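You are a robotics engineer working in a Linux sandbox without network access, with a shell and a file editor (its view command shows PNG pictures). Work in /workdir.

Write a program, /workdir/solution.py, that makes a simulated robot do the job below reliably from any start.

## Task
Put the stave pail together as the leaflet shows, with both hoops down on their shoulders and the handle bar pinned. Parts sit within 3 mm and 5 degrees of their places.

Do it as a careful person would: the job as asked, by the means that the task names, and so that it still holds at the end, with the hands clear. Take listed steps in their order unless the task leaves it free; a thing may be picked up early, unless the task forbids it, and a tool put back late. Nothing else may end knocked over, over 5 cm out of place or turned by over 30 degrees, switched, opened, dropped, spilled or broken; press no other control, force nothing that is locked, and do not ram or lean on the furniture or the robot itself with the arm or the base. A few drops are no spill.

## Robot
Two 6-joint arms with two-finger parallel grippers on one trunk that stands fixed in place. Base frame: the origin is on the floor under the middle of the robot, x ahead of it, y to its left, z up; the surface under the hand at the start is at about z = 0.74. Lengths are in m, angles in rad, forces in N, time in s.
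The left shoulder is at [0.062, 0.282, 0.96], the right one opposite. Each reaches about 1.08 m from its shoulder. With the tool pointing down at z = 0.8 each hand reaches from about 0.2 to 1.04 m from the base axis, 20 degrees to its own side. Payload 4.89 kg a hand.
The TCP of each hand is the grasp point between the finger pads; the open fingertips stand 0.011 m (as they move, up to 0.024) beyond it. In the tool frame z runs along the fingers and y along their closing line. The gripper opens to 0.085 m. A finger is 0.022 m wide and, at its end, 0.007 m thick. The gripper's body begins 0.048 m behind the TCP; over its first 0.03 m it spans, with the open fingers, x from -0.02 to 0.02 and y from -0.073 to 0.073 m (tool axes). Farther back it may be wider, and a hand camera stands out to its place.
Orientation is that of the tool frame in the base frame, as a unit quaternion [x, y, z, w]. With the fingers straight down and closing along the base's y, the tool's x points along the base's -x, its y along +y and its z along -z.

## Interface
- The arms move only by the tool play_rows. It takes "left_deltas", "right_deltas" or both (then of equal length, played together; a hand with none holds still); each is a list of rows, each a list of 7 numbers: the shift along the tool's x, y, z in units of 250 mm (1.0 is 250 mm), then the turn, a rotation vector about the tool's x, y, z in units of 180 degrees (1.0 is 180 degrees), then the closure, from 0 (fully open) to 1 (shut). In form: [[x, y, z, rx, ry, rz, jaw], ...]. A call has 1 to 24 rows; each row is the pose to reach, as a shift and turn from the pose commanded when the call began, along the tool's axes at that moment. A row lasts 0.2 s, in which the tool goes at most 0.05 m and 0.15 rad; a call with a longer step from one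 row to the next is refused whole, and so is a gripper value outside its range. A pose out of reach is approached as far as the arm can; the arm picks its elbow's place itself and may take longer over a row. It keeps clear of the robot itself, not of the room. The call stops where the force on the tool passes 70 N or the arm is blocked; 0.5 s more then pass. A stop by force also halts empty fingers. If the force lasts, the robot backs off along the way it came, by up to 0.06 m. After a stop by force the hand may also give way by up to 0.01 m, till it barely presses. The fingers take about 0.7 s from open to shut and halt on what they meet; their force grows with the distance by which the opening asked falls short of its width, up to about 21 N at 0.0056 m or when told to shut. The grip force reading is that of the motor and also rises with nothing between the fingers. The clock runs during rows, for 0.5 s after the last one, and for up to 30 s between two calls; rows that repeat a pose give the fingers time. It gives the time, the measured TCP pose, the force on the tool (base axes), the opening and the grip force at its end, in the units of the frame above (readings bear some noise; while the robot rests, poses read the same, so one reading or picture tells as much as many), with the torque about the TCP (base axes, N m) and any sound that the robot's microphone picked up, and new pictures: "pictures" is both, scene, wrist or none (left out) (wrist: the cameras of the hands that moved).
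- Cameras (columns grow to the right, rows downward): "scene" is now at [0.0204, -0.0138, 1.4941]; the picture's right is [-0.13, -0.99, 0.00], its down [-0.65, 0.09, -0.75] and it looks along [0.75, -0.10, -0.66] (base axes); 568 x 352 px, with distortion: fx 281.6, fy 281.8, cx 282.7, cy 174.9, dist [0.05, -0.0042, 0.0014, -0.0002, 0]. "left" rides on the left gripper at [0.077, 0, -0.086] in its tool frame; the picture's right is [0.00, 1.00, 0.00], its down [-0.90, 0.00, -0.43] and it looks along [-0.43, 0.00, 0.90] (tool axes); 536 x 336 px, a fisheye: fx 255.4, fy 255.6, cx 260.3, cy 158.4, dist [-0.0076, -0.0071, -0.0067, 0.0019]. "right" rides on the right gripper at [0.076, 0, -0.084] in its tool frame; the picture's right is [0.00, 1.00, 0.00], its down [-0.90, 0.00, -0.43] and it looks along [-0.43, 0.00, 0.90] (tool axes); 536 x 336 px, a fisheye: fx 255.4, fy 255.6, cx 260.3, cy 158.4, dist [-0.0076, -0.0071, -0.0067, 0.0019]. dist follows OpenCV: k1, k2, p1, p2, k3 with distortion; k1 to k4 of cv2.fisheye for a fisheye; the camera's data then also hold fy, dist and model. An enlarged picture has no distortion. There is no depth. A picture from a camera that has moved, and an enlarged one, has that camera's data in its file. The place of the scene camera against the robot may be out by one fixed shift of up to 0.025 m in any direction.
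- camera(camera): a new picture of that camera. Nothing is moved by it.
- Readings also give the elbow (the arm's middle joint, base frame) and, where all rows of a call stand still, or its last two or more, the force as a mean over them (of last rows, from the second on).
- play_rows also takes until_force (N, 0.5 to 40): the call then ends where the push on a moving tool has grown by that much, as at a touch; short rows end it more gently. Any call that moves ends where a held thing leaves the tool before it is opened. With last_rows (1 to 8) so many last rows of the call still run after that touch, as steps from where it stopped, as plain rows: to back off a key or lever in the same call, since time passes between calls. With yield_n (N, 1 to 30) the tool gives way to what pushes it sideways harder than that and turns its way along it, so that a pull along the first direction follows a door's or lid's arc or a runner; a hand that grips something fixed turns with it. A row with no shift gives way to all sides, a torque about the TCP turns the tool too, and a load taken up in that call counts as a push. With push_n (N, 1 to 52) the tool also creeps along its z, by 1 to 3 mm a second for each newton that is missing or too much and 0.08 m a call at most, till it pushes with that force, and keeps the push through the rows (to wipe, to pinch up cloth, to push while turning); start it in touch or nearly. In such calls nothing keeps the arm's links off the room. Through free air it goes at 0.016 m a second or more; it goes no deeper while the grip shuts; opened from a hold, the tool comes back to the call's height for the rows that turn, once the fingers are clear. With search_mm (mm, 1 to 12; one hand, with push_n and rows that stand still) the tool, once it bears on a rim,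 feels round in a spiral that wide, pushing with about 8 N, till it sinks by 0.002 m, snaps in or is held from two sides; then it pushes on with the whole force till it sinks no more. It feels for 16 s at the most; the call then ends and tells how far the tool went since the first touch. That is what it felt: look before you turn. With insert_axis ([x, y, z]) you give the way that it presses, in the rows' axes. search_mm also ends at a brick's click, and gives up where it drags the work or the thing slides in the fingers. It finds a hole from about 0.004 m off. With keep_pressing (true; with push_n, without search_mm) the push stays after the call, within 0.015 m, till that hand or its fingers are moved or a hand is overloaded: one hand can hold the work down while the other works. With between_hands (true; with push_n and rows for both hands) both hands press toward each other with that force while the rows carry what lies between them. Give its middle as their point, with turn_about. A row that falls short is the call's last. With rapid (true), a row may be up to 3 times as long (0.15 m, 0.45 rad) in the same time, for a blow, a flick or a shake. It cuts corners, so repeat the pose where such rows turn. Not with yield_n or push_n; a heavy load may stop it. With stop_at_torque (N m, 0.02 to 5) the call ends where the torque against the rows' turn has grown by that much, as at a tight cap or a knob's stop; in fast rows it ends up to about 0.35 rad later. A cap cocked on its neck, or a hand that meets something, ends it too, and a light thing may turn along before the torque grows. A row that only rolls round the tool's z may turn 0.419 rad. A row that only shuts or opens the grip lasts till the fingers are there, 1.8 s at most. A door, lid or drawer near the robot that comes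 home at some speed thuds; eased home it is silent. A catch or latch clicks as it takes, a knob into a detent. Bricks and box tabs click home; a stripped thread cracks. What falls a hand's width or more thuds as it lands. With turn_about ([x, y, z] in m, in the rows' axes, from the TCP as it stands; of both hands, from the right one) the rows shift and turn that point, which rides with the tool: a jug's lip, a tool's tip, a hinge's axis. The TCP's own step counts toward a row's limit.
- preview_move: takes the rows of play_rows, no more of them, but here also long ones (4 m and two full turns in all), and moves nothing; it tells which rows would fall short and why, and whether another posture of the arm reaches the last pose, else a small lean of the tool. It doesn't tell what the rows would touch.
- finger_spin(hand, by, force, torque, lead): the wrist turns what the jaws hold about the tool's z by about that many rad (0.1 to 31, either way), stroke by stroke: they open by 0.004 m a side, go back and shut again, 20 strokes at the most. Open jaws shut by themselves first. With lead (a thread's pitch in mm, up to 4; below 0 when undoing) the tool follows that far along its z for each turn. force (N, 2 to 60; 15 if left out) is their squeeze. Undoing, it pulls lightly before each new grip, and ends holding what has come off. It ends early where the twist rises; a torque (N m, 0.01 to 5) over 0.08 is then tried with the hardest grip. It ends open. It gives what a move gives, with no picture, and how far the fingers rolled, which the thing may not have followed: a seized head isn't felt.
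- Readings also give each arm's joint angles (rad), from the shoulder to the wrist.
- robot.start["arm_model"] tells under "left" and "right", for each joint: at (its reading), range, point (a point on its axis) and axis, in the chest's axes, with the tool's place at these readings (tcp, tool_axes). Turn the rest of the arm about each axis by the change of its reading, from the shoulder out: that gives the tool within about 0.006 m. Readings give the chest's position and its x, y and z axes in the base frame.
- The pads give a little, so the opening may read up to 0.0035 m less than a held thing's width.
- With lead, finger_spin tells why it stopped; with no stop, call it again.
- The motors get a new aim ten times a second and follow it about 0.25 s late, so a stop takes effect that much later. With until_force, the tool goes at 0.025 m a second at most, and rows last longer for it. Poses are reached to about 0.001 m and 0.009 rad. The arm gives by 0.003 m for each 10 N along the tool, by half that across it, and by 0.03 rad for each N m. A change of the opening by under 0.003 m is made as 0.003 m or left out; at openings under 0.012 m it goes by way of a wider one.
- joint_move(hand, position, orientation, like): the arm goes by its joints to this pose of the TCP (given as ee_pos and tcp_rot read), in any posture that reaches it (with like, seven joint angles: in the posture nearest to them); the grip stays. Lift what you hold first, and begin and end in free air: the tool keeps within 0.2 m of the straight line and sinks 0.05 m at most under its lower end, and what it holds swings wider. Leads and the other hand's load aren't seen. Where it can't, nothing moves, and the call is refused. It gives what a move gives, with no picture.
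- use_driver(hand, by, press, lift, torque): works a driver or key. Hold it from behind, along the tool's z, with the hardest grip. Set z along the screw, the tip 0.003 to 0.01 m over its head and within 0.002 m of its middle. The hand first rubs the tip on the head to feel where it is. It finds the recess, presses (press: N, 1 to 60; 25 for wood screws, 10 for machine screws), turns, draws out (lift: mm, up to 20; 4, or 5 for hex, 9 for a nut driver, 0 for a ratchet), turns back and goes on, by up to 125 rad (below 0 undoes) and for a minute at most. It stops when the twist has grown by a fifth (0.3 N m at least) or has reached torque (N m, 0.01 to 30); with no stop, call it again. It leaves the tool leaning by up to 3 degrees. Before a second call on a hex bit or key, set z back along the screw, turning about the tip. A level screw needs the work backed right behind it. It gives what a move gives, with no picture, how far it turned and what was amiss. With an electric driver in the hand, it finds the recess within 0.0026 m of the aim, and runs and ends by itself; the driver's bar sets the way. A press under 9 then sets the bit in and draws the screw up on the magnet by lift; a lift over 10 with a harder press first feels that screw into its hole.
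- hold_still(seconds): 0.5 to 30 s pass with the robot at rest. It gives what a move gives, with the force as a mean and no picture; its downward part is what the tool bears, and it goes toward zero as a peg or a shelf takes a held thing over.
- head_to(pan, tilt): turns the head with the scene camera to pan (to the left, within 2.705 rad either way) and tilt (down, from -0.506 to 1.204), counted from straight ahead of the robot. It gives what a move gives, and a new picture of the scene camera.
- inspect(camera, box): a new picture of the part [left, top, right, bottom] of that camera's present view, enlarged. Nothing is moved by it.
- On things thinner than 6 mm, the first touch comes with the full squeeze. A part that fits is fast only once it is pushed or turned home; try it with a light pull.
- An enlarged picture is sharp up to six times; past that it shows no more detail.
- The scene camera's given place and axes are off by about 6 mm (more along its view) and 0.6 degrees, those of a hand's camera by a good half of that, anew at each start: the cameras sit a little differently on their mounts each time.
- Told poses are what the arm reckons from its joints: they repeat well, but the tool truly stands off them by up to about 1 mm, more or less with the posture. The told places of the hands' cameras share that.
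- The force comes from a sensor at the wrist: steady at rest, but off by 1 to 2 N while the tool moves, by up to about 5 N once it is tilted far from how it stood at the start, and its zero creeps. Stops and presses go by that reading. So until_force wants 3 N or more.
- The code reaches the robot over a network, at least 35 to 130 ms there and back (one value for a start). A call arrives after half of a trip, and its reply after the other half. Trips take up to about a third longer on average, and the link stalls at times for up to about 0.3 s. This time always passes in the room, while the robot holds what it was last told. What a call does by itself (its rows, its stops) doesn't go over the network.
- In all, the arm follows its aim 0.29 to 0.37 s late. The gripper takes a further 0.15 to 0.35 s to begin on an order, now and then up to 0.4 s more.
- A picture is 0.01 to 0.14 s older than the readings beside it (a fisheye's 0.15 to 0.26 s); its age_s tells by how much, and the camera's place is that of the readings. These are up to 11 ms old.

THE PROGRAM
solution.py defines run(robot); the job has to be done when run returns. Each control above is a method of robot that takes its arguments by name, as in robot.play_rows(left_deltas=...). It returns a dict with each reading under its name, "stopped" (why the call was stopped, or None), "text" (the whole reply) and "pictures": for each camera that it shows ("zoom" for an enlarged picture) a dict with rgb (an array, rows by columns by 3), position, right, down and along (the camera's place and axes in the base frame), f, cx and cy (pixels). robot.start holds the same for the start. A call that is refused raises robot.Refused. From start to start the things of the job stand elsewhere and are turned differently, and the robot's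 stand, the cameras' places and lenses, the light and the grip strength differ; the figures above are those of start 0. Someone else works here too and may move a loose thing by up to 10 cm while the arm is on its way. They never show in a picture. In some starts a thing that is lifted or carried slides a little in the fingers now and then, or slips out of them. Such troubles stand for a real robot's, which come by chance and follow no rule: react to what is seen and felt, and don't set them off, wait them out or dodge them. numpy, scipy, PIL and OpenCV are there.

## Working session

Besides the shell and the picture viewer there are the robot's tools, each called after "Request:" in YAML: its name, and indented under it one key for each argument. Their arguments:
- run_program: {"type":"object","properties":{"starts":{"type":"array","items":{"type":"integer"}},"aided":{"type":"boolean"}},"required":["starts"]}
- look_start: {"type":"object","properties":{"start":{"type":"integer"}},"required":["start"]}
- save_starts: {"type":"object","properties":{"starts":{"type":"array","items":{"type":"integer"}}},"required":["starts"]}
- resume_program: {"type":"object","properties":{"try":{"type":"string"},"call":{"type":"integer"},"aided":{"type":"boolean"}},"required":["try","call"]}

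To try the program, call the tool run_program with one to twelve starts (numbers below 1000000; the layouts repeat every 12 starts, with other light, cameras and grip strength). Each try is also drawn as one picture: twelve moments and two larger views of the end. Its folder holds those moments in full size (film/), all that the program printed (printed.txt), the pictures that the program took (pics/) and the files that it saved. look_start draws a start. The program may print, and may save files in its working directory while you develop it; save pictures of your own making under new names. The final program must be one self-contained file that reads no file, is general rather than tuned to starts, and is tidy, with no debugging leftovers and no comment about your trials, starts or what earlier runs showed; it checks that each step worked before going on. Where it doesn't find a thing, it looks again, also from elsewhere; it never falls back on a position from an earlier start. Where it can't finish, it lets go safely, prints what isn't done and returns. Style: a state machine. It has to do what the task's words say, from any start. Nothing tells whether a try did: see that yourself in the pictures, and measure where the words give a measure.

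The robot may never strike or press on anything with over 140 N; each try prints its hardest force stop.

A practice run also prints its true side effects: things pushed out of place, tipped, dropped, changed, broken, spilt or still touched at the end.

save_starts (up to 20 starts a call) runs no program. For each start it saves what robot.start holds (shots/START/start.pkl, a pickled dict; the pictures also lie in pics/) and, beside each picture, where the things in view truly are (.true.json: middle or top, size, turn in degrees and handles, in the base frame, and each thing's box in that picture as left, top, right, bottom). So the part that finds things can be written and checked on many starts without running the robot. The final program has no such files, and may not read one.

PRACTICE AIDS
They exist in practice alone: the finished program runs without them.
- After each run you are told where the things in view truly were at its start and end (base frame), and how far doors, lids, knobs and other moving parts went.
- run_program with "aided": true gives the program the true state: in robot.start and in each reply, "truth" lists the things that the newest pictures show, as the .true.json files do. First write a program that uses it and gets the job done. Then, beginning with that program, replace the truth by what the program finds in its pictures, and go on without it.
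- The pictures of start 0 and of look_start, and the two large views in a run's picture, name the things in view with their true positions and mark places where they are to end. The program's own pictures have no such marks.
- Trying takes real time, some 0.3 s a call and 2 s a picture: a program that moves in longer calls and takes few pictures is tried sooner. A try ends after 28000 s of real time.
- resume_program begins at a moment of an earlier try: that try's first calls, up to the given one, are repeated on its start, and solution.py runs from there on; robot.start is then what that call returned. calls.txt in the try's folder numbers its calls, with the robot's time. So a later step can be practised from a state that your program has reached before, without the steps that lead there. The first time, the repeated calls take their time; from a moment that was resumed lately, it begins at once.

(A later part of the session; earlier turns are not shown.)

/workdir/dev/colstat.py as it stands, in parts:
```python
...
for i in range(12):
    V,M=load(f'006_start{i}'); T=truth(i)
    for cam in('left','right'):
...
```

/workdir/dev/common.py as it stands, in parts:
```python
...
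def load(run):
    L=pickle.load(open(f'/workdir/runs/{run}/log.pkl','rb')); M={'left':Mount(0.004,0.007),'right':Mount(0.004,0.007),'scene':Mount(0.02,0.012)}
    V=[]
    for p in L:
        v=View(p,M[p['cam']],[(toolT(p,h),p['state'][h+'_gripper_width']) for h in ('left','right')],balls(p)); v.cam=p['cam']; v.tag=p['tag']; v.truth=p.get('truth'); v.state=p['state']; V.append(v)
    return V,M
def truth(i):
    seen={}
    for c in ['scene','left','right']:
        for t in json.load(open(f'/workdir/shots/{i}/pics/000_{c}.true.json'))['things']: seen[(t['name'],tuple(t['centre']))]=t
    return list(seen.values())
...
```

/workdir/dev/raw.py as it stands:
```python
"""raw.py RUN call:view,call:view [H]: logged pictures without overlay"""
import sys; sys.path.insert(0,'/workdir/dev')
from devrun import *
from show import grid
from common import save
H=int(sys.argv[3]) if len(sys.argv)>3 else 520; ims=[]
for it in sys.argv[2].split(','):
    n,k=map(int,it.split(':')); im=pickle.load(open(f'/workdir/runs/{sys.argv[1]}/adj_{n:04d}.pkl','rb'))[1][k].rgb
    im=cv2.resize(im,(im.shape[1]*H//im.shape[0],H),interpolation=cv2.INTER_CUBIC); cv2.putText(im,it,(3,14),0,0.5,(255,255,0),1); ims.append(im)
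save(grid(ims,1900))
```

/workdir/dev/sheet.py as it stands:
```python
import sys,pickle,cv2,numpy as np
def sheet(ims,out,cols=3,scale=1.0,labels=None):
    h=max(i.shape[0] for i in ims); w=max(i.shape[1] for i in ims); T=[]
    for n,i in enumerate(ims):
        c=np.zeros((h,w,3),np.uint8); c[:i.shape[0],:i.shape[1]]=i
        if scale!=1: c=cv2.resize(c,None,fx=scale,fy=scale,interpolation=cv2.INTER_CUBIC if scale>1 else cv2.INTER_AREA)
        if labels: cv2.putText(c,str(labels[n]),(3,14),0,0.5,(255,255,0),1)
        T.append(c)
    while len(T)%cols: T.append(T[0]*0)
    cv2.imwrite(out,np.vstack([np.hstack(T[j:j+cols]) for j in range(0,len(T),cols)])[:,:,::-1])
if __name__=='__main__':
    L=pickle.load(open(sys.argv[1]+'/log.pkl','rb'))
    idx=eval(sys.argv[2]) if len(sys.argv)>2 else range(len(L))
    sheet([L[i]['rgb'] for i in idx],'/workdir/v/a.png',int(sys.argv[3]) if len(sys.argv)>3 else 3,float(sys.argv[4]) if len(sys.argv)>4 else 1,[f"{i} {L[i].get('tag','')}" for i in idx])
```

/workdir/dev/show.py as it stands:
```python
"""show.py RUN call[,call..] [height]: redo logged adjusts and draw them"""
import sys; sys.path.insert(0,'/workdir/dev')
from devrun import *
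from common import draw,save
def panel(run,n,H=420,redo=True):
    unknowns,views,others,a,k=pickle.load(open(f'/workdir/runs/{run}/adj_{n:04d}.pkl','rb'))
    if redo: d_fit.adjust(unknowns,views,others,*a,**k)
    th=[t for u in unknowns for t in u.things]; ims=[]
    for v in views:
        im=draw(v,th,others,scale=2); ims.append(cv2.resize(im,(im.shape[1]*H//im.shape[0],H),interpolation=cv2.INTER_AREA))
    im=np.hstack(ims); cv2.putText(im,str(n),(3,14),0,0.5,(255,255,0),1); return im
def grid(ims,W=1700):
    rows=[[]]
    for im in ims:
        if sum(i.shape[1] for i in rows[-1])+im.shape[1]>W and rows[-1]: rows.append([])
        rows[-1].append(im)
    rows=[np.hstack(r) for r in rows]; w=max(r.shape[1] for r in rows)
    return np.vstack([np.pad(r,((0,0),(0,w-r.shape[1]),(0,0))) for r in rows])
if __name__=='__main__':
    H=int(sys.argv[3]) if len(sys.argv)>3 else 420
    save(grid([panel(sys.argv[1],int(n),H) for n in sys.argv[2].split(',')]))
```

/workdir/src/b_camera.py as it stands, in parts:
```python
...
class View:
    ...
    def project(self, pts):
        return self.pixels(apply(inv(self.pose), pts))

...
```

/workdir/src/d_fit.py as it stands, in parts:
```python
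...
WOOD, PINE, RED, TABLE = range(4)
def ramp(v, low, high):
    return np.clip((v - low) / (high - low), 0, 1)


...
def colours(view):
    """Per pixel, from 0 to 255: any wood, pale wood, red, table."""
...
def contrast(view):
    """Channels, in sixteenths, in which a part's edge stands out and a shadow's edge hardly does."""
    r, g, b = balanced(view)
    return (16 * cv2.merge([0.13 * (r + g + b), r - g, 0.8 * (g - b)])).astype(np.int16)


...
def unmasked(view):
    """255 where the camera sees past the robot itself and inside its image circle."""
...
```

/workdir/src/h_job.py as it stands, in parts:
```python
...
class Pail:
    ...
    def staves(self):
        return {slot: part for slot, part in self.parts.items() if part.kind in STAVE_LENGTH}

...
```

```bash
cd /workdir; dev/lg 026 60
```

```text
[363] t=0 cpu=0 choose 
[363] t=0 cpu=0 pick left bar [0.528 0.04  0.747] final=True cost=1.1 along=[ 0.34  0.   -0.94] open=50
   adj 368 3 views bar [-0.6 -1.4 -0.1  8.1  2.1  0.4] s=0.81 v=400
   adj 376 3 views bar [ 0.4 -0.3 -0.3 -1.8 -7.2 -1.6] s=0.86 v=307
[376] t=497 cpu=1 carry 
   adj 380 3 views bar [ 0.3  0.2  0.6  1.4  0.3 -1.8] s=0.82 v=243 | bottom [-0.3  0.7  0.1 -1.   1.3 -2.6] s=0.84 v=115
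[380] t=502 cpu=3 thread_bar 
   adj 384 3 views bottom [ 0.2 -0.3 -0.1 -0.2 -0.5  3.9] s=0.58 v=100
   adj 384 3 views bottom [-0.3  0.  -0.  -0.   0.4 -2.1] s=0.59 v=98 | long [-0.  -0.1 -0.   0.1 -0.2 -2.1] s=0.76 v=49 | long [ 0.  -0.1 -0.   0.4 -1.6  2.8] s=0.76 v=141
   adj 392 3 views bar [ 1.6 -0.2 -0.6 -0.3  1.8  0.2] s=0.84 v=196 | long [ 0.6 -0.1 -0.1 -1.  -0.5 -5.4] s=0.64 v=111 | bottom [ 0.3 -0.3  0.1 -1.7  0.4 -1.5] s=0.44 v=138
   truth [('pail', [0.689, 0.017, 0.754], 0), ('long', [0.693, 0.089, 0.843], 0), ('long', [0.688, -0.053, 0.843], 1), ('hand', [0.691, 0.011, 0.91], 0)]
[399] t=532 cpu=5 inspect 
   adj 402 3 views bottom [-0.5 -0.5  0.2  0.9 -1.9 -3.2] s=0.69 v=162
   adj 402 3 views bottom [ 0.   0.1 -0.3 -0.  -0.  -6.7] s=0.71 v=169 | long [-0.1 -0.1  0.  -1.   1.4 -0.5] s=0.80 v=92 | long [ 0.  -0.3  0.2 -1.4 -0.9  1.1] s=0.70 v=194
   stray {6: 2.4, 0: 1.0, 11: 0.8, 7: 0.5, 9: 1.2, 8: 1.2, 10: 0.9, 5: 1.1, 1: 1.9, 4: 1.5, 2: 1.1, 3: 1.5} {'wide': 0.73, 'narrow': 0.64, 'bar': 0.74}
   truth [('pail', [0.689, 0.017, 0.754], 0), ('long', [0.693, 0.089, 0.843], 0), ('long', [0.688, -0.053, 0.843], 1), ('hand', [0.691, 0.011, 0.91], 0)]
[402] t=532 cpu=6 spread 
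   adj 407 3 views bottom [ 0.6  0.8  0.1 -0.2 -0.5  1.1] s=0.84 v=161
   adj 407 3 views bottom [-0.2  0.1 -0.3  0.2  0.  -0.6] s=0.85 v=161 | long [ 0.1 -0.1  0.  -0.   0.9  0.3] s=0.76 v=105 | long [-0.2 -0.3  0.2 -3.5 -0.2  2.6] s=0.63 v=208
   adj 414 3 views bottom [ 0.1 -0.9  0.2 -0.1 -1.2  3.4] s=0.80 v=156
   adj 414 3 views bottom [-0.   0.1 -0.2 -0.  -0.1  1.1] s=0.81 v=156 | long [ 0.1 -0.   0.2  0.7 -0.1  0.1] s=0.80 v=121 | long [ 0.1 -0.1  0.  -1.8 -1.1  3.4] s=0.54 v=105
[423] t=566 cpu=10 inspect 
   adj 426 3 views bottom [-0.1  0.2  0.1  0.3 -0.  -2.8] s=0.80 v=159
   adj 426 3 views bottom [-0.   0.3 -0.3  0.1 -0.   1.6] s=0.81 v=161 | long [-0.1 -0.2  0.1 -0.2  1.   1.7] s=0.78 v=136 | long [ 0.  -0.1  0.2 -0.3 -0.2  1.8] s=0.73 v=180
   stray {6: 1.5, 0: 0.8, 11: 0.8, 7: 0.5, 9: 0.8, 8: 1.2, 10: 0.5, 5: 0.8, 1: 1.7, 4: 1.1, 2: 1.9, 3: 1.3} {'wide': 0.79, 'narrow': 0.68, 'bar': 0.81}
   truth [('pail', [0.689, 0.017, 0.754], 0), ('long', [0.693, 0.089, 0.843], 0), ('long', [0.688, -0.054, 0.843], 1), ('hand', [0.69, 0.011, 0.909], 0)]
[426] t=566 cpu=12 straighten slot 2
   adj 431 3 views bottom [ 1.2 -0.3 -0.  -0.2 -0.9 -0.4] s=0.76 v=134
   adj 431 3 views bottom [-0.4  0.2 -0.3 -0.2 -0.3 -4.9] s=0.79 v=134 | long [ 0.  -0.1 -0.   0.5 -0.2  3.3] s=0.67 v=34 | long [-0.  -0.3  0.1 -4.  -0.6  5.6] s=0.51 v=84
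[437] t=586 cpu=14 inspect 
   adj 440 3 views bottom [ 0.2 -0.3  0.1  0.3 -0.1  4.2] s=0.71 v=204
   adj 440 3 views bottom [-0.6  0.2 -0.1 -0.2  0.3 -0.7] s=0.73 v=206 | long [ 0.2 -0.   0.   0.6  1.   2. ] s=0.77 v=86 | long [-0.1 -0.2  0.  -1.9 -1.3  4.8] s=0.42 v=91
   stray {6: 1.6, 0: 1.4, 11: 0.7, 7: 1.4, 9: 0.4, 8: 1.3, 10: 0.6, 5: 1.8, 1: 1.6, 4: 1.7, 2: 1.7, 3: 1.4} {'wide': 0.67, 'narrow': 0.65, 'bar': 0.71}
   truth [('pail', [0.689, 0.017, 0.754], 0), ('long', [0.693, 0.088, 0.843], 0), ('long', [0.688, -0.054, 0.843], 1), ('hand', [0.69, 0.011, 0.909], 0)]
[440] t=586 cpu=16 straighten slot 5
   adj 445 3 views bottom [ 0.3  0.9  0.1 -1.9 -1.2 10.7] s=0.76 v=144
   adj 445 3 views bottom [-0.   0.  -0.  -0.  -0.3  2.9] s=0.76 v=142 | long [-0.  -0.2 -0.  -0.8  1.5 -0.1] s=0.57 v=99 | long [ 0.1 -0.1  0.  -2.   0.6  0.3] s=0.49 v=61
[451] t=606 cpu=17 inspect 
   adj 454 3 views bottom [ 0.1 -0.4  0.3  0.5 -1.  -4.5] s=0.71 v=196
   adj 454 3 views bottom [ 0.2  0.1 -0.1  0.1 -0.   1.1] s=0.72 v=198 | long [ 0.  -0.   0.  -1.1  0.6  0.4] s=0.54 v=119 | long [ 0.2 -0.1  0.1 -2.5  1.4 -1.1] s=0.55 v=67
   stray {6: 1.0, 0: 1.1, 11: 0.5, 7: 0.3, 9: 0.3, 8: 0.7, 10: 0.6, 5: 0.6, 1: 1.2, 4: 0.5, 2: 0.8, 3: 0.4} {'wide': 0.65, 'narrow': 0.66, 'bar': 0.75}
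   truth [('pail', [0.689, 0.017, 0.754], 0), ('long', [0.693, 0.088, 0.843], 0), ('long', [0.688, -0.054, 0.843], 1), ('hand', [0.69, 0.01, 0.909], 0)]
[454] t=606 cpu=19 choose 
[454] t=606 cpu=19 pick left pin [0.811 0.032 0.748] final=True cost=1.4 along=[-0.15  0.55 -0.82] open=34
   adj 460 3 views pin [-0.1  1.5  0.4  0.4 -1.6 -0. ] s=0.84 v=83
   adj 468 3 views pin [-0.1  0.1  0.5 10.1  1.2 -9.4] s=0.81 v=67
[468] t=632 cpu=28 carry 
   adj 472 3 views pin [-0.1 -0.1  2.9  6.7 -7.6 -2.9] s=0.79 v=113 | bottom [ 0.1  0.5  0.  -1.6 -0.2 -1.1] s=0.78 v=127
[472] t=645 cpu=35 set_pin slot pin
   adj 476 3 views pin [-0.2  0.   0.1 -2.2 -0.   1.7] s=0.75 v=116 | bottom [ 0.1  0.3 -0.1 -1.2  0.7 -0. ] s=0.82 v=123
[479] t=653 cpu=36 inspect 
   adj 482 3 views bottom [-0.  -0.4  0.   0.9  0.2 -0.3] s=0.82 v=160
   adj 482 3 views bottom [-0.4  0.2 -0.1  0.1  0.1 -0.9] s=0.82 v=157 | long [-0.  -0.  -0.   0.8  0.9 -0.7] s=0.62 v=159 | long [ 0.  -0.1  0.  -0.3 -1.6 -0.4] s=0.56 v=165
   stray {6: 1.0, 0: 1.2, 11: 0.4, 7: 0.7, 9: 0.5, 8: 0.2, 10: 0.6, 5: 0.3, 1: 1.4, 4: 0.7, 2: 0.9, 3: 0.5} {'wide': 0.71, 'narrow': 0.68, 'bar': 0.84, 'pin': 0.83}
   truth [('pail', [0.689, 0.017, 0.754], 0), ('long', [0.693, 0.088, 0.843], 0), ('long', [0.688, -0.054, 0.843], 0), ('hand', [0.69, 0.01, 0.909], 0)]
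[482] t=653 cpu=37 choose 
[482] t=653 cpu=37 finish 
```

View /workdir/runs/026_start10/film.png

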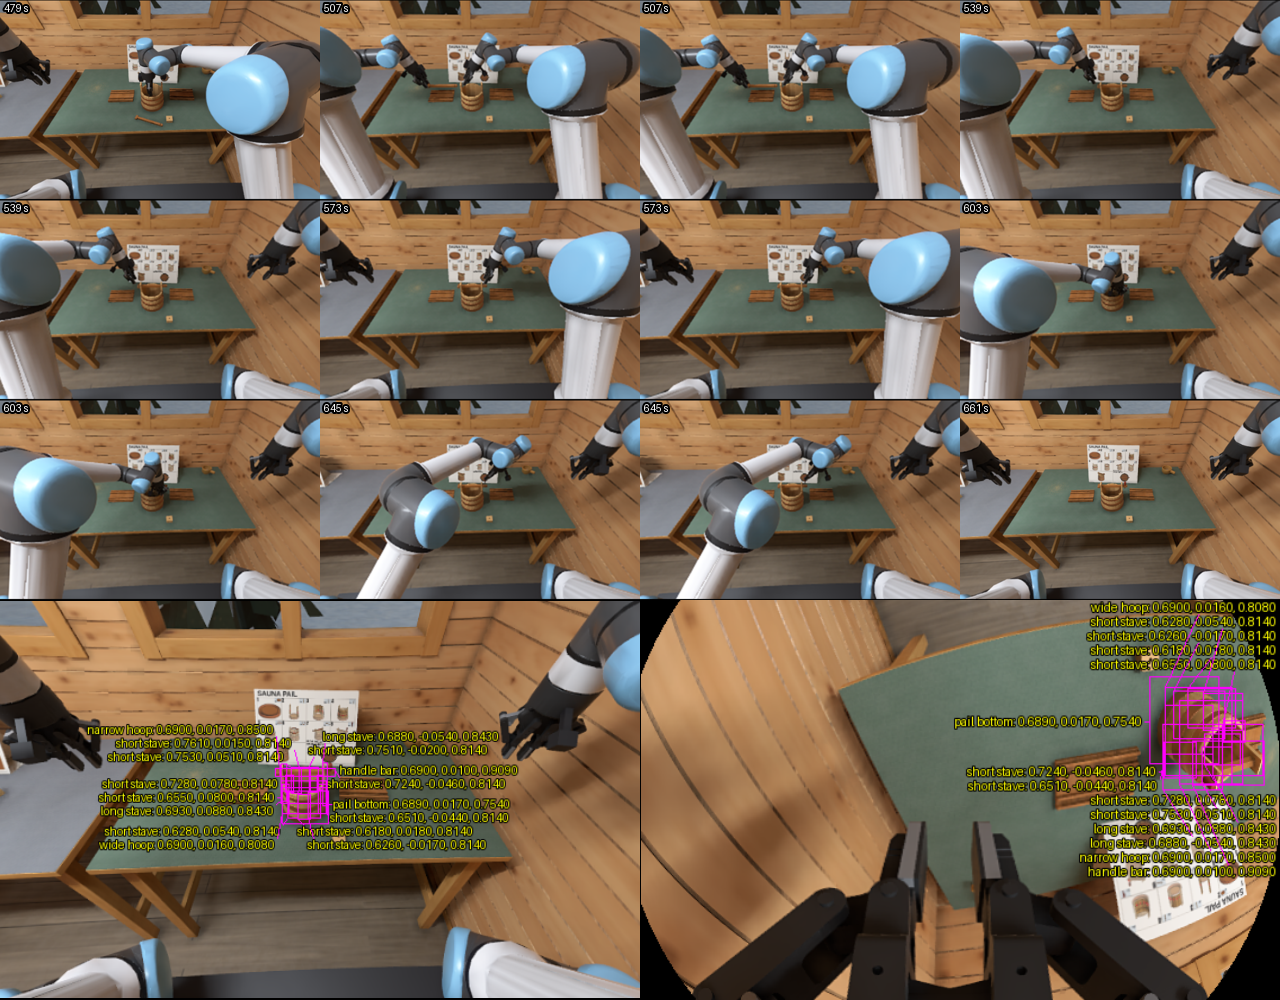

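```bash
cd /workdir; python dev/raw.py 026_start10 476:0,482:0,482:1,482:2 520; ls runs/026_start10 runs/026_start10/film | head -80
```

```text
runs/026_start10:
adj_0368.pkl
adj_0376.pkl
adj_0380.pkl
adj_0384.pkl
adj_0392.pkl
adj_0402.pkl
adj_0407.pkl
adj_0414.pkl
adj_0426.pkl
adj_0431.pkl
adj_0440.pkl
adj_0445.pkl
adj_0454.pkl
adj_0460.pkl
adj_0468.pkl
adj_0472.pkl
adj_0476.pkl
adj_0482.pkl
calls.txt
ck_0363.pkl
ck_0376.pkl
ck_0380.pkl
ck_0399.pkl
ck_0402.pkl
ck_0423.pkl
ck_0426.pkl
ck_0437.pkl
ck_0440.pkl
ck_0451.pkl
ck_0454.pkl
ck_0468.pkl
ck_0472.pkl
ck_0479.pkl
ck_0482.pkl
film
film.png
log.txt
pics
printed.txt
solution.py

runs/026_start10/film:
00_479s.png
01_507s.png
02_507s.png
03_539s.png
04_539s.png
05_573s.png
06_573s.png
07_603s.png
08_603s.png
09_645s.png
10_645s.png
11_661s.png
```

View /workdir/v/a.png

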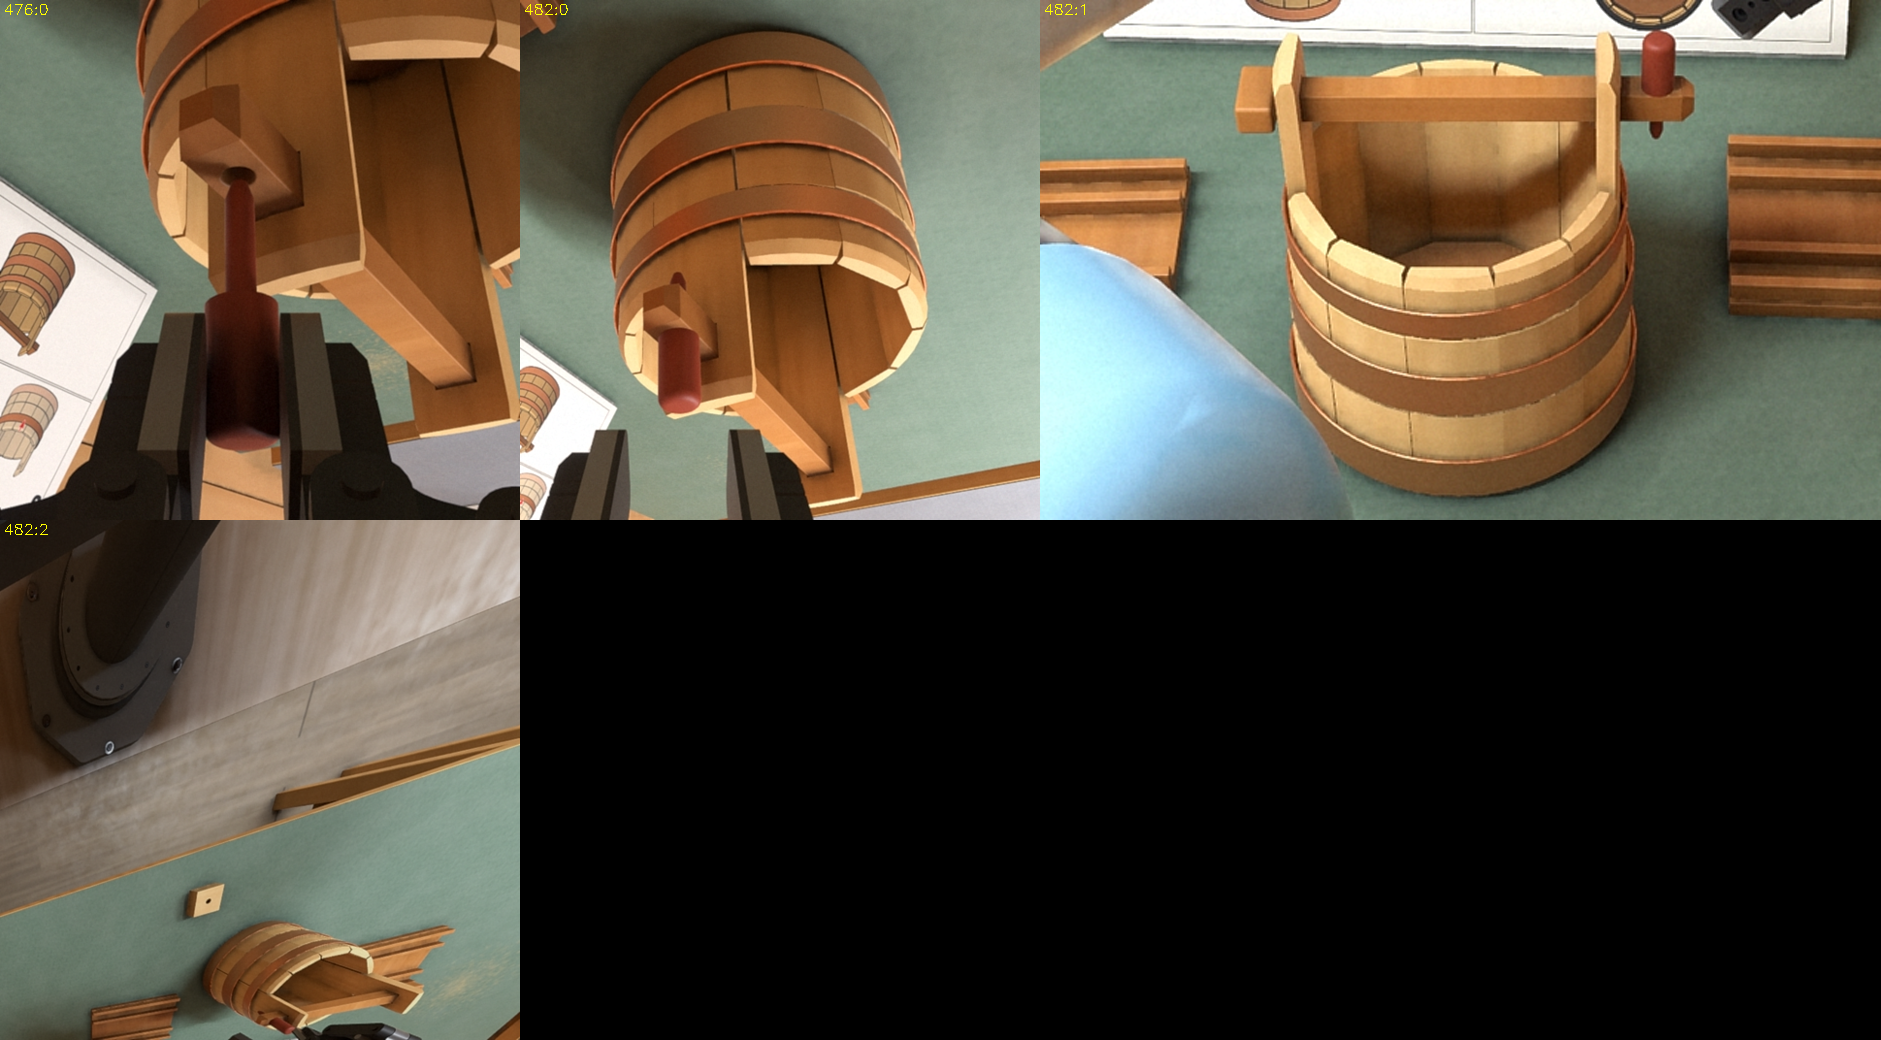

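```bash
cd /workdir
cat > dev/t6.py <<'E'
from common import *
class Grid:
    def __init__(s,low,high,step):
        s.low,s.step=np.asarray(low),step; s.n=np.ceil((np.asarray(high)-low)/step/8).astype(int)*8
        c=[s.low[k]+step*(8*np.arange(-1,s.n[k]//8+1)+3.5) for k in (0,1)]
        s.coarse=np.stack(np.broadcast_arrays(c[0][:,None],c[1][None,:],0.0),-1)
    def map(s,v,z):
        px=v.project(s.coarse+z*EZ).astype(np.float32)
        return cv2.resize(px,None,fx=8,fy=8)[8:-8,8:-8]
i=int(sys.argv[1])
ims=[]
for i in map(int,sys.argv[1].split(',')):
    V,M=load(f'006_start{i}'); H=V[:-1]
    g=Grid([0.38,-0.7],[1.26,0.75],0.003); t=time.time()
    imgs=[]
    for v in H:
        c=colours(v); free=255-np.maximum(c[...,WOOD],c[...,RED]); free=cv2.erode(free,np.ones((3,3)))
        imgs.append(cv2.merge([np.minimum(free,unmasked(v)),unmasked(v)]))
    print(time.time()-t)
    zs=0.745+np.arange(0,0.2,0.005); occ=[]
    for z in zs:
        acc=np.zeros(tuple(g.n)+(2,),np.float32)
        for v,im in zip(H,imgs): acc+=cv2.remap(im,g.map(v,z),None,cv2.INTER_LINEAR)
        occ.append((acc[...,0]<0.15*acc[...,1])&(acc[...,1]>255*2))
    occ=np.array(occ); print(time.time()-t)
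    h=(occ*np.arange(1,len(zs)+1)[:,None,None]).max(0)
    im=cv2.applyColorMap((h*255/len(zs)).astype(np.uint8),cv2.COLORMAP_TURBO)[::-1,::-1,::-1]
    im=cv2.resize(im,None,fx=1.8,fy=1.8,interpolation=cv2.INTER_NEAREST); cv2.putText(im,str(i),(3,14),0,0.5,(255,255,0),1); ims.append(im)
sheet(ims,'/workdir/v/a.png',2)
E
cd dev; python t6.py 0,3,6,7
```

```text
Traceback (most recent call last):
  File "/workdir/dev/t6.py", line 10, in <module>
    i=int(sys.argv[1])
ValueError: invalid literal for int() with base 10: '0,3,6,7'
```

View /workdir/v/a.png

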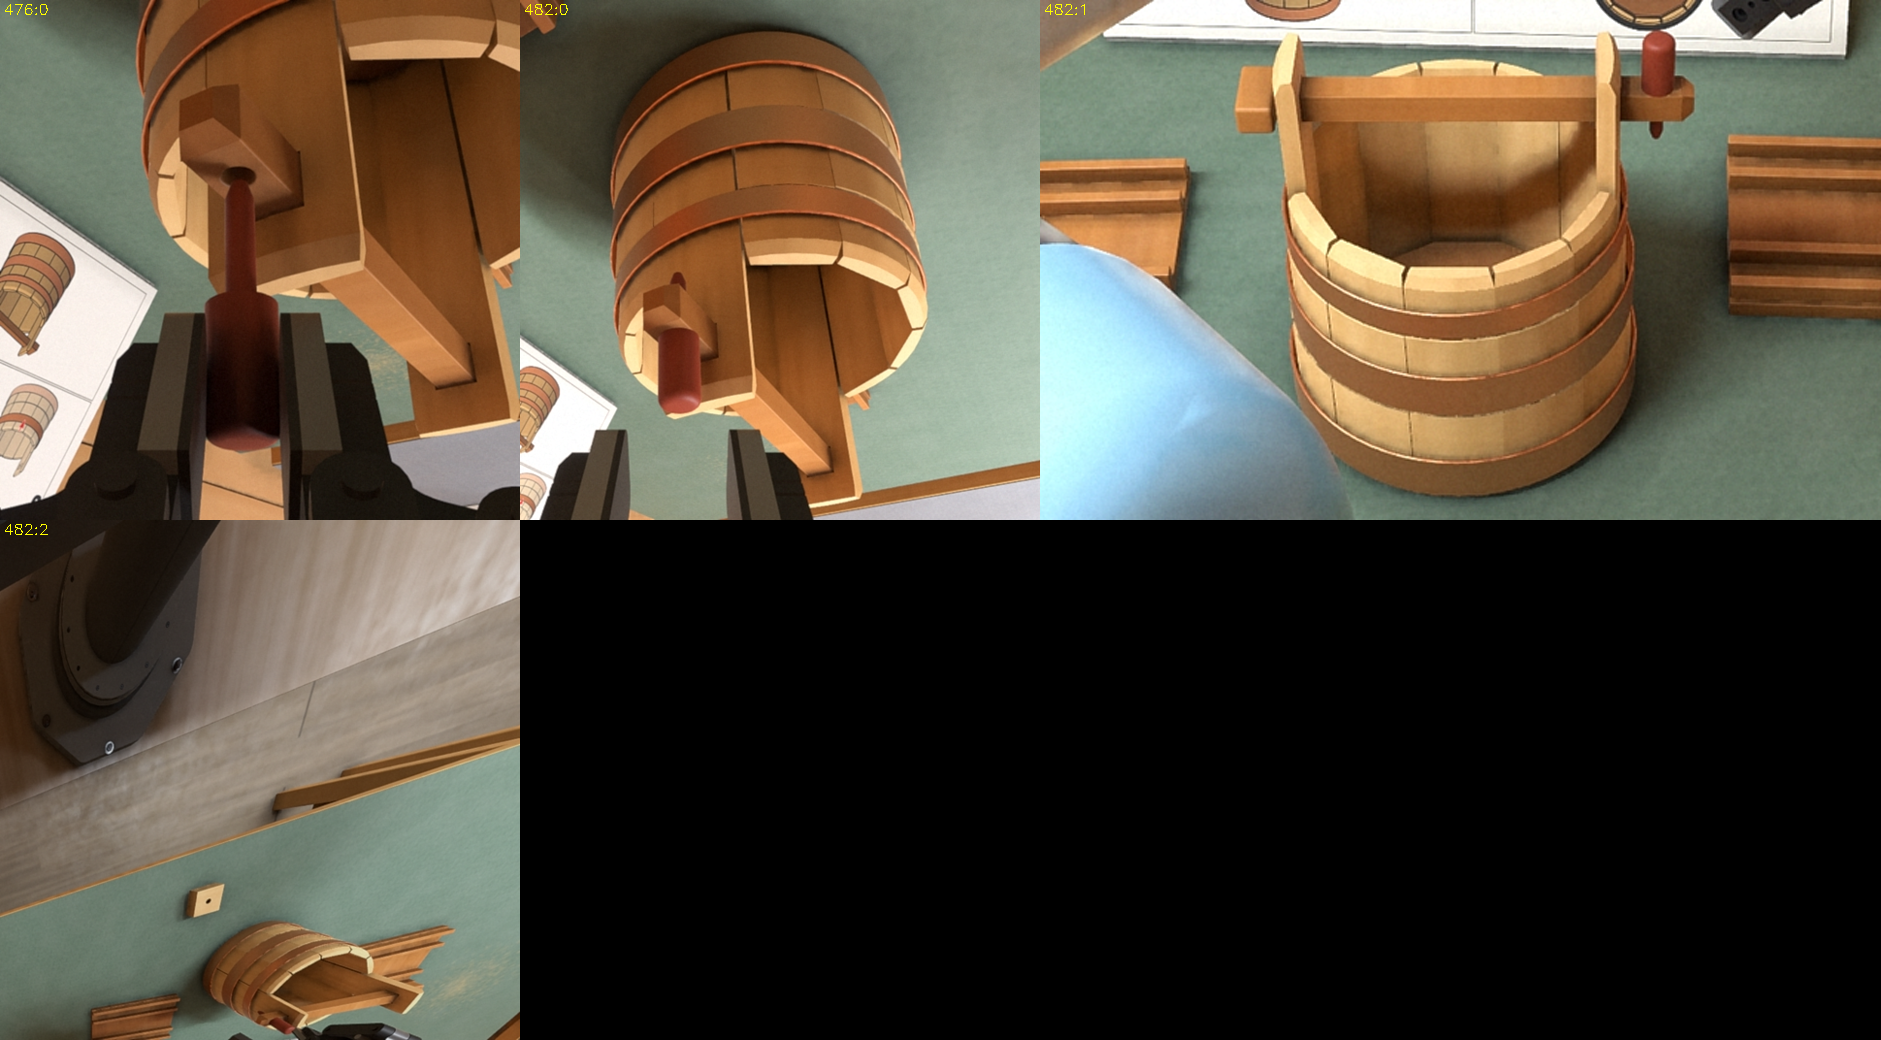

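```bash
cd /workdir/dev; sed -i '/^i=int(sys.argv/d' t6.py; python t6.py 0,3,6,7
```

```text
0.46470165252685547
1.285590410232544
0.35460567474365234
1.1503512859344482
0.35512447357177734
1.115309715270996
0.3398144245147705
1.1434147357940674
```

View /workdir/v/a.png

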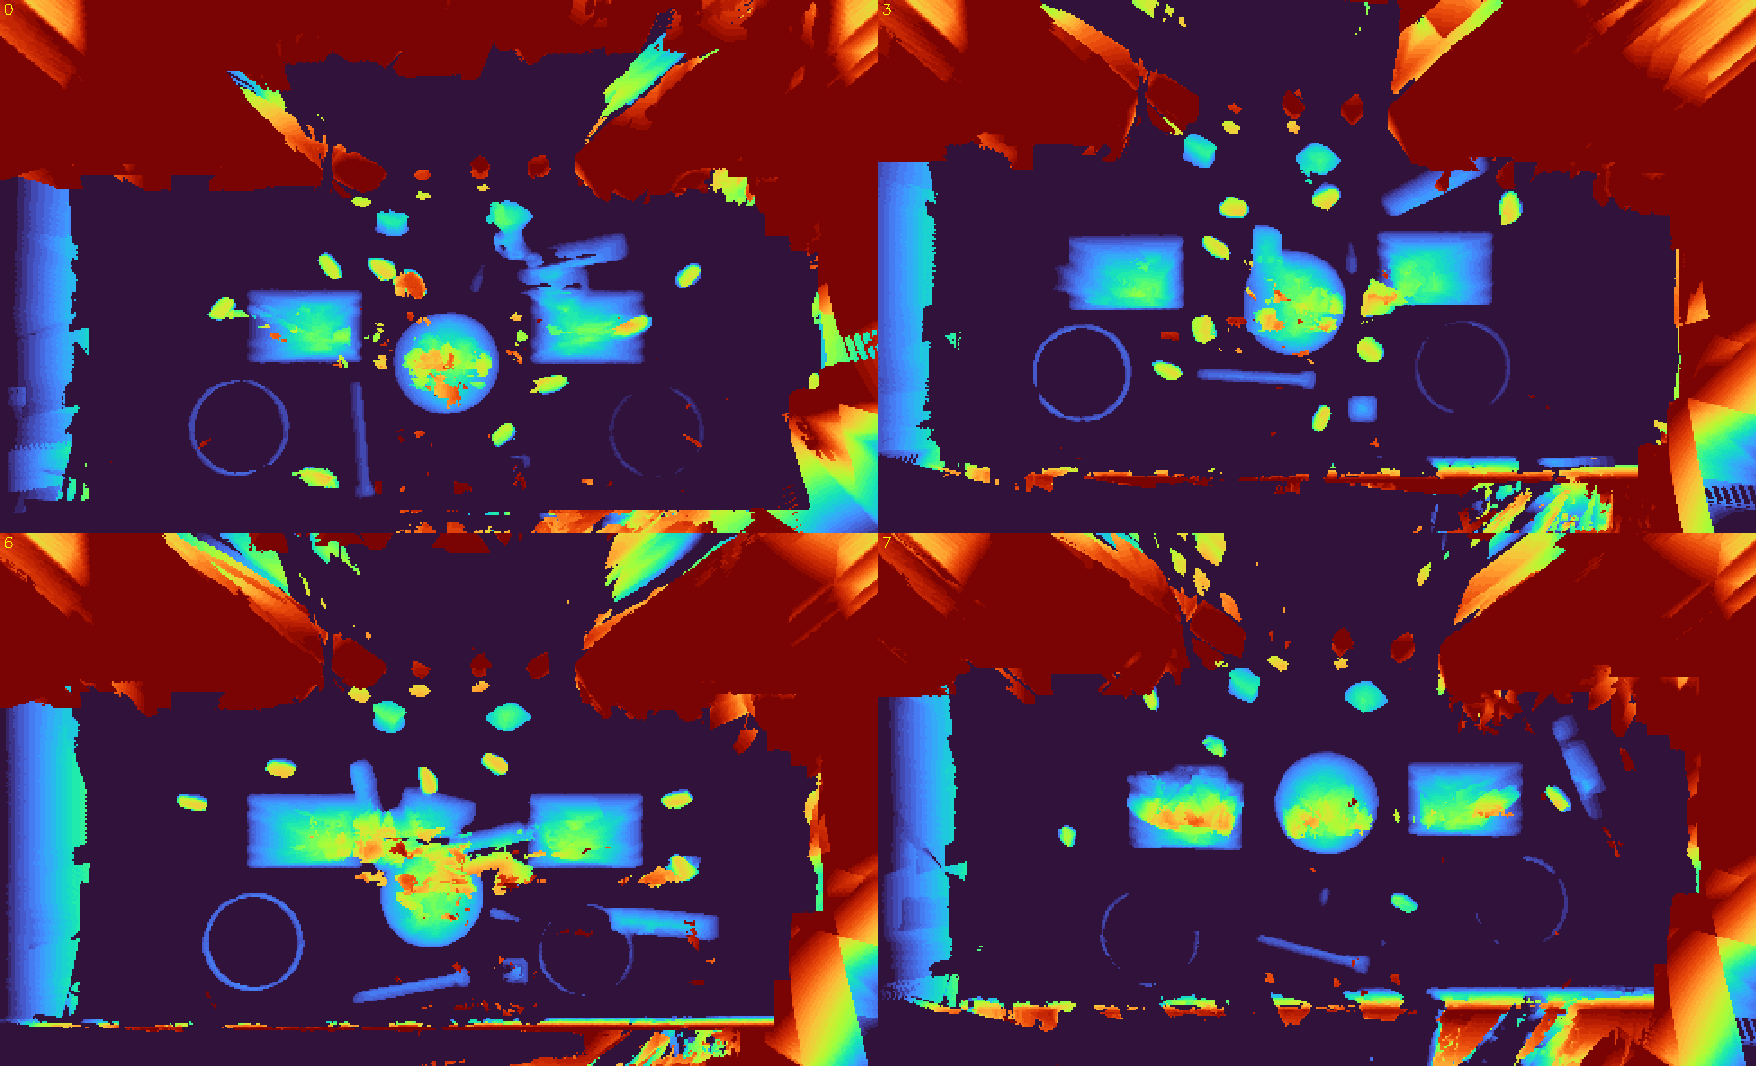

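```bash
cd /workdir/dev; cat > t7.py <<'E'
from common import *
class Grid:
    def __init__(s,low,high,step):
        s.low,s.step=np.asarray(low),step; s.n=np.ceil((np.asarray(high)-low)/step/8).astype(int)*8
        c=[s.low[k]+step*(8*np.arange(-1,s.n[k]//8+1)+3.5) for k in (0,1)]
        s.coarse=np.stack(np.broadcast_arrays(c[0][:,None],c[1][None,:],0.0),-1)
    def map(s,v,z):
        px=v.project(s.coarse+z*EZ).astype(np.float32)
        return cv2.resize(px,None,fx=8,fy=8)[8:-8,8:-8]
ims=[]
for i in map(int,sys.argv[1].split(',')):
    V,M=load(f'006_start{i}'); H=V[:-1]
    g=Grid([0.42,-0.5],[1.1,0.6],0.002); t=time.time()
    imgs=[]
    for v in H:
        c=contrast(v).astype(np.float32)/16
        gx=cv2.Sobel(c,cv2.CV_32F,1,0)/8; gy=cv2.Sobel(c,cv2.CV_32F,0,1)/8
        xx,yy,xy=(gx*gx).sum(2),(gy*gy).sum(2),(gx*gy).sum(2)
        mag=np.sqrt(xx+yy); 
        e=ramp(mag,0.7,3)*ramp(mag/(cv2.dilate(mag,np.ones((3,3)))+1e-3),0.55,0.9)
        ok=cv2.erode(unmasked(v),np.ones((3,3)))/np.float32(255)
        a=0.5*np.arctan2(2*xy,xx-yy)
        imgs.append(cv2.merge([e*ok*np.cos(2*a),e*ok*np.sin(2*a),ok]))
    def fused(z):
        acc=np.zeros(tuple(g.n),np.complex64); cnt=np.zeros(tuple(g.n),np.float32)
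        for v,im in zip(H,imgs):
            m=g.map(v,z); o=cv2.remap(im,m,None,cv2.INTER_LINEAR)
            # image tangent -> grid tangent by local conformal approx
            d=m[1:,:]-m[:-1,:]; d=np.vstack([d,d[-1:]]); d=d[...,0]+1j*d[...,1]; d/=np.abs(d)+1e-9
            acc+=(o[...,0]+1j*o[...,1])*np.conj(d*d); cnt+=o[...,2]
        return acc/(cnt+2)
    out=[]
    for zs in (np.arange(0.746,0.79,0.004),(0.857,0.866,0.915,0.924)):
        vol=np.array([fused(z) for z in zs]); mag=np.abs(vol); k=mag.argmax(0); m=mag.max(0)
        im=cv2.applyColorMap((40+k*200/len(zs)).astype(np.uint8),cv2.COLORMAP_TURBO)[...,::-1]*ramp(m,0.1,0.55)[...,None]
        im=cv2.resize(im[::-1,::-1].astype(np.uint8),None,fx=1.6,fy=1.6); cv2.putText(im,str(i),(3,14),0,0.5,(255,255,0),1); ims.append(im)
    print(time.time()-t)
sheet(ims,'/workdir/v/a.png',2)
E
python t7.py 6,7
```

```text
2.4790234565734863
2.115050792694092
```

View /workdir/v/a.png

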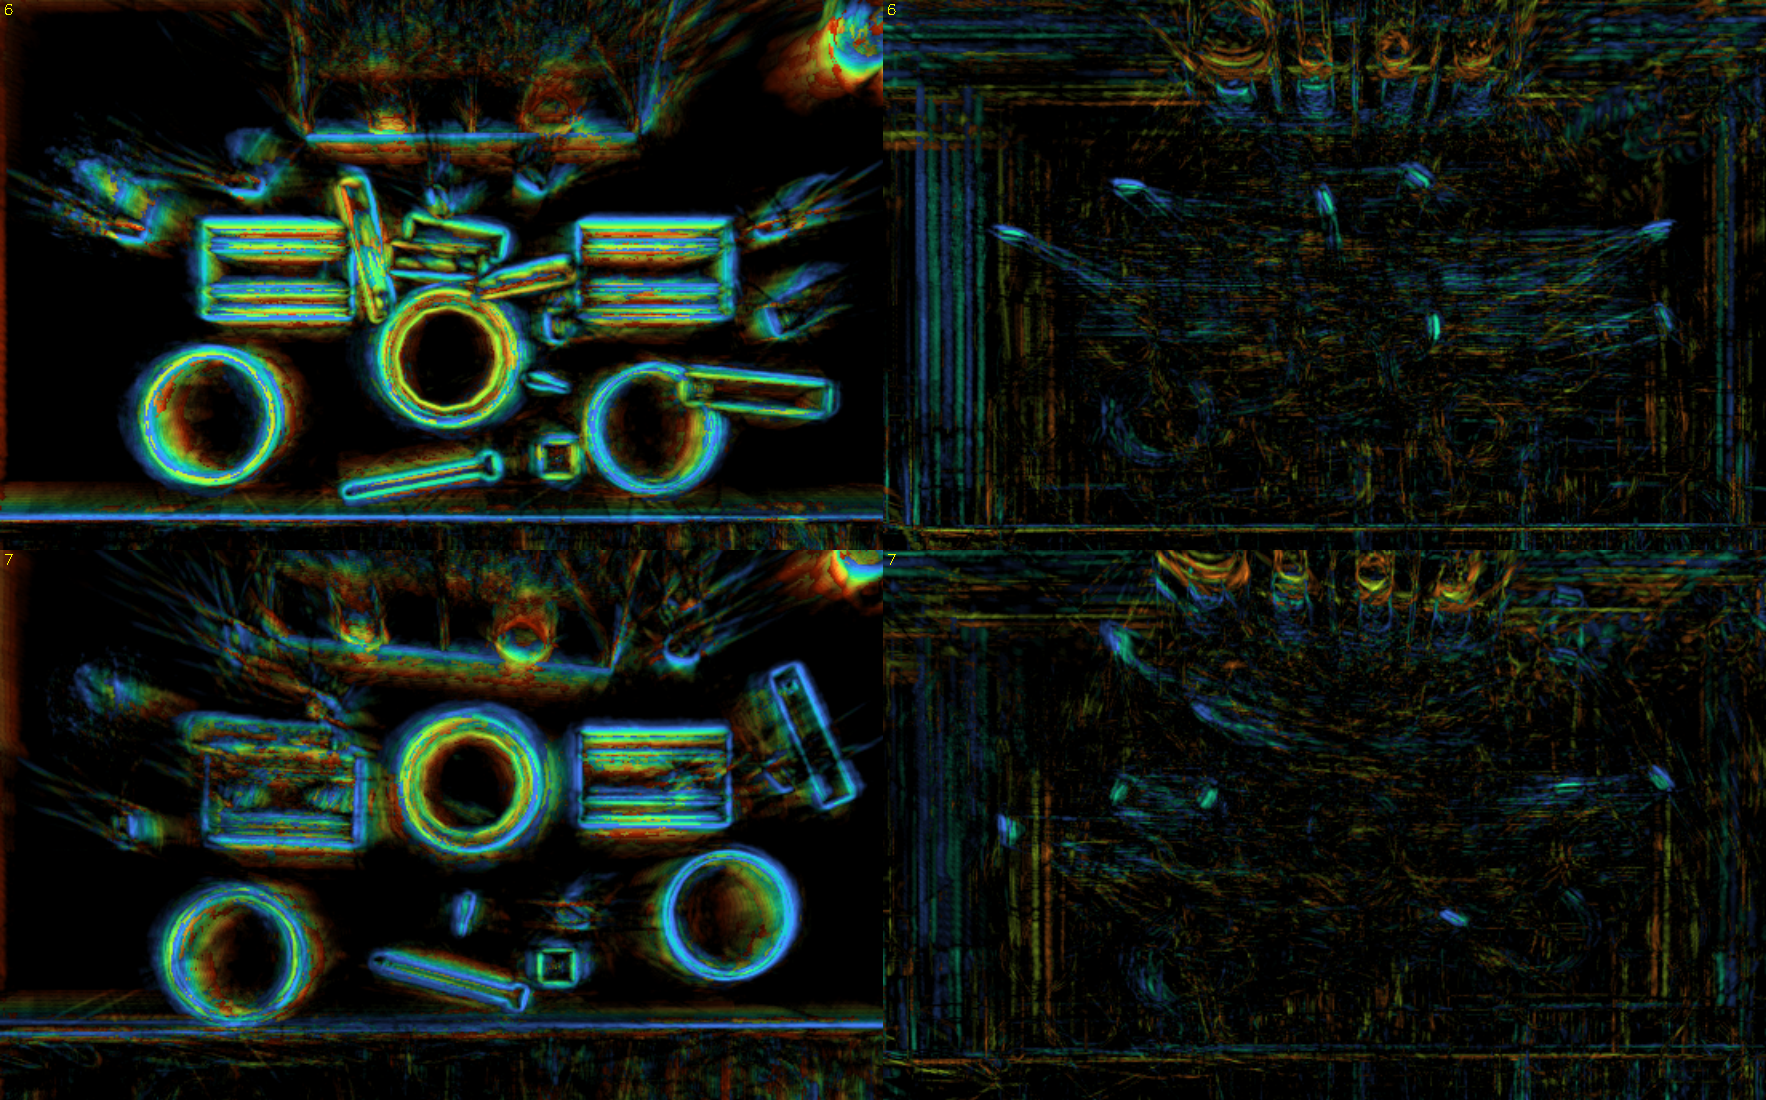

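```bash
cd /workdir/dev; cat > t8.py <<'E'
from common import *
import glob
for i in range(12):
    V,M=load(f'006_start{i}'); seen={}
    for v in V:
        for t in (v.truth or []): seen[(t['name'],tuple(t['centre']))]=t
    for t in truth(i): seen[(t['name'],tuple(t['centre']))]=t
    T=list(seen.values()); pickle.dump(T,open(f'truth{i}.pkl','wb'))
    st=[t for t in T if 'stave' in t['name']]
    print(i,len(st),'standing z',[t['centre'][2] for t in st if t['tilt']<3])
    for t in T:
        if t['tilt']>=3: print('    ',t['name'],t['centre'],'tilt',t['tilt'],'yaw',t['yaw'],t.get('size'))
print(T[1])
E
python t8.py
```

```text
0 12 standing z [0.8, 0.809, 0.8, 0.8, 0.8, 0.8, 0.829, 0.8, 0.8]
     short stave [0.796, -0.153, 0.753] tilt 90 yaw 1.0 [0.041, 0.016, 0.12]
     long stave [0.845, -0.19, 0.746] tilt 92 yaw -171.0 [0.041, 0.016, 0.178]
     short stave [0.884, -0.072, 0.79] tilt 43 yaw -71.0 [0.041, 0.016, 0.12]
1 12 standing z [0.8, 0.8, 0.8, 0.829, 0.8, 0.8, 0.8, 0.8, 0.8, 0.8, 0.8]
     long stave [0.764, 0.195, 0.761] tilt 99 yaw 116.0 [0.041, 0.016, 0.178]
2 12 standing z [0.8, 0.8, 0.8, 0.838, 0.8, 0.8, 0.8, 0.8, 0.8, 0.8, 0.809]
     long stave [0.891, 0.396, 0.746] tilt 92 yaw -23.0 [0.041, 0.016, 0.178]
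3 12 standing z [0.8, 0.8, 0.8, 0.8, 0.8, 0.8, 0.8, 0.8, 0.8]
     long stave [0.963, -0.162, 0.746] tilt 92 yaw -153.0 [0.041, 0.016, 0.178]
     short stave [0.804, 0.503, 0.747] tilt 94 yaw 178.0 [0.041, 0.016, 0.12]
     long stave [0.795, 0.121, 0.776] tilt 90 yaw 86.0 [0.041, 0.016, 0.178]
4 12 standing z [0.8, 0.8, 0.8, 0.8, 0.8, 0.8, 0.8, 0.8, 0.809, 0.8]
     long stave [0.738, -0.265, 0.755] tilt 90 yaw 177.0 [0.041, 0.016, 0.178]
     long stave [0.804, 0.348, 0.75] tilt 89 yaw 15.0 [0.041, 0.016, 0.178]
5 12 standing z [0.8, 0.8, 0.8, 0.809, 0.8, 0.8, 0.8, 0.8, 0.8, 0.8]
     long stave [0.58, -0.095, 0.747] tilt 91 yaw 55.0 [0.041, 0.016, 0.178]
     long stave [0.582, 0.274, 0.748] tilt 90 yaw 153.0 [0.041, 0.016, 0.178]
6 12 standing z [0.8, 0.8, 0.8, 0.8, 0.8, 0.8, 0.8]
     long stave [0.616, -0.343, 0.753] tilt 87 yaw 175.0 [0.041, 0.016, 0.178]
     short stave [0.761, -0.049, 0.759] tilt 90 yaw 11.0 [0.041, 0.016, 0.12]
     short stave [0.783, 0.056, 0.756] tilt 90 yaw 174.0 [0.041, 0.016, 0.12]
     long stave [0.797, 0.141, 0.757] tilt 90 yaw 105.0 [0.041, 0.016, 0.178]
     short stave [0.812, 0.032, 0.747] tilt 93 yaw -11.0 [0.041, 0.016, 0.12]
7 12 standing z [0.809, 0.8, 0.8, 0.8, 0.8, 0.8, 0.8, 0.809, 0.809, 0.8]
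     long stave [0.873, -0.411, 0.746] tilt 92 yaw 113.0 [0.041, 0.016, 0.178]
     long stave [0.872, 0.268, 0.756] tilt 90 yaw 178.0 [0.041, 0.016, 0.178]
8 12 standing z [0.8, 0.809, 0.829, 0.8, 0.8, 0.8, 0.8, 0.8, 0.8, 0.8]
     short stave [0.78, -0.002, 0.748] tilt 90 yaw 5.0 [0.041, 0.016, 0.12]
     long stave [0.775, 0.509, 0.746] tilt 92 yaw 114.0 [0.041, 0.016, 0.178]
9 12 standing z [0.8, 0.8, 0.8, 0.8, 0.8, 0.809, 0.8, 0.8, 0.8, 0.8]
     long stave [0.913, -0.172, 0.757] tilt 84 yaw -102.0 [0.041, 0.016, 0.178]
     long stave [0.97, 0.383, 0.754] tilt 86 yaw -35.0 [0.041, 0.016, 0.178]
10 12 standing z [0.8, 0.8, 0.8, 0.8, 0.8, 0.8, 0.8, 0.8, 0.829, 0.8, 0.8]
     long stave [0.891, -0.195, 0.755] tilt 86 yaw -139.0 [0.041, 0.016, 0.178]
11 12 standing z [0.8, 0.8, 0.8, 0.8, 0.8, 0.8, 0.8, 0.8, 0.8, 0.8]
     long stave [0.658, -0.31, 0.753] tilt 87 yaw -180.0 [0.041, 0.016, 0.178]
     long stave [0.872, 0.378, 0.746] tilt 92 yaw 5.0 [0.041, 0.016, 0.178]
{'name': 'short stave', 'centre': [0.901, -0.254, 0.8], 'size': [0.041, 0.016, 0.12], 'yaw': -168.0, 'tilt': 0, 'foot_top_z': [0.74, 0.86], 'box': [220, 205, 239, 260]}
```

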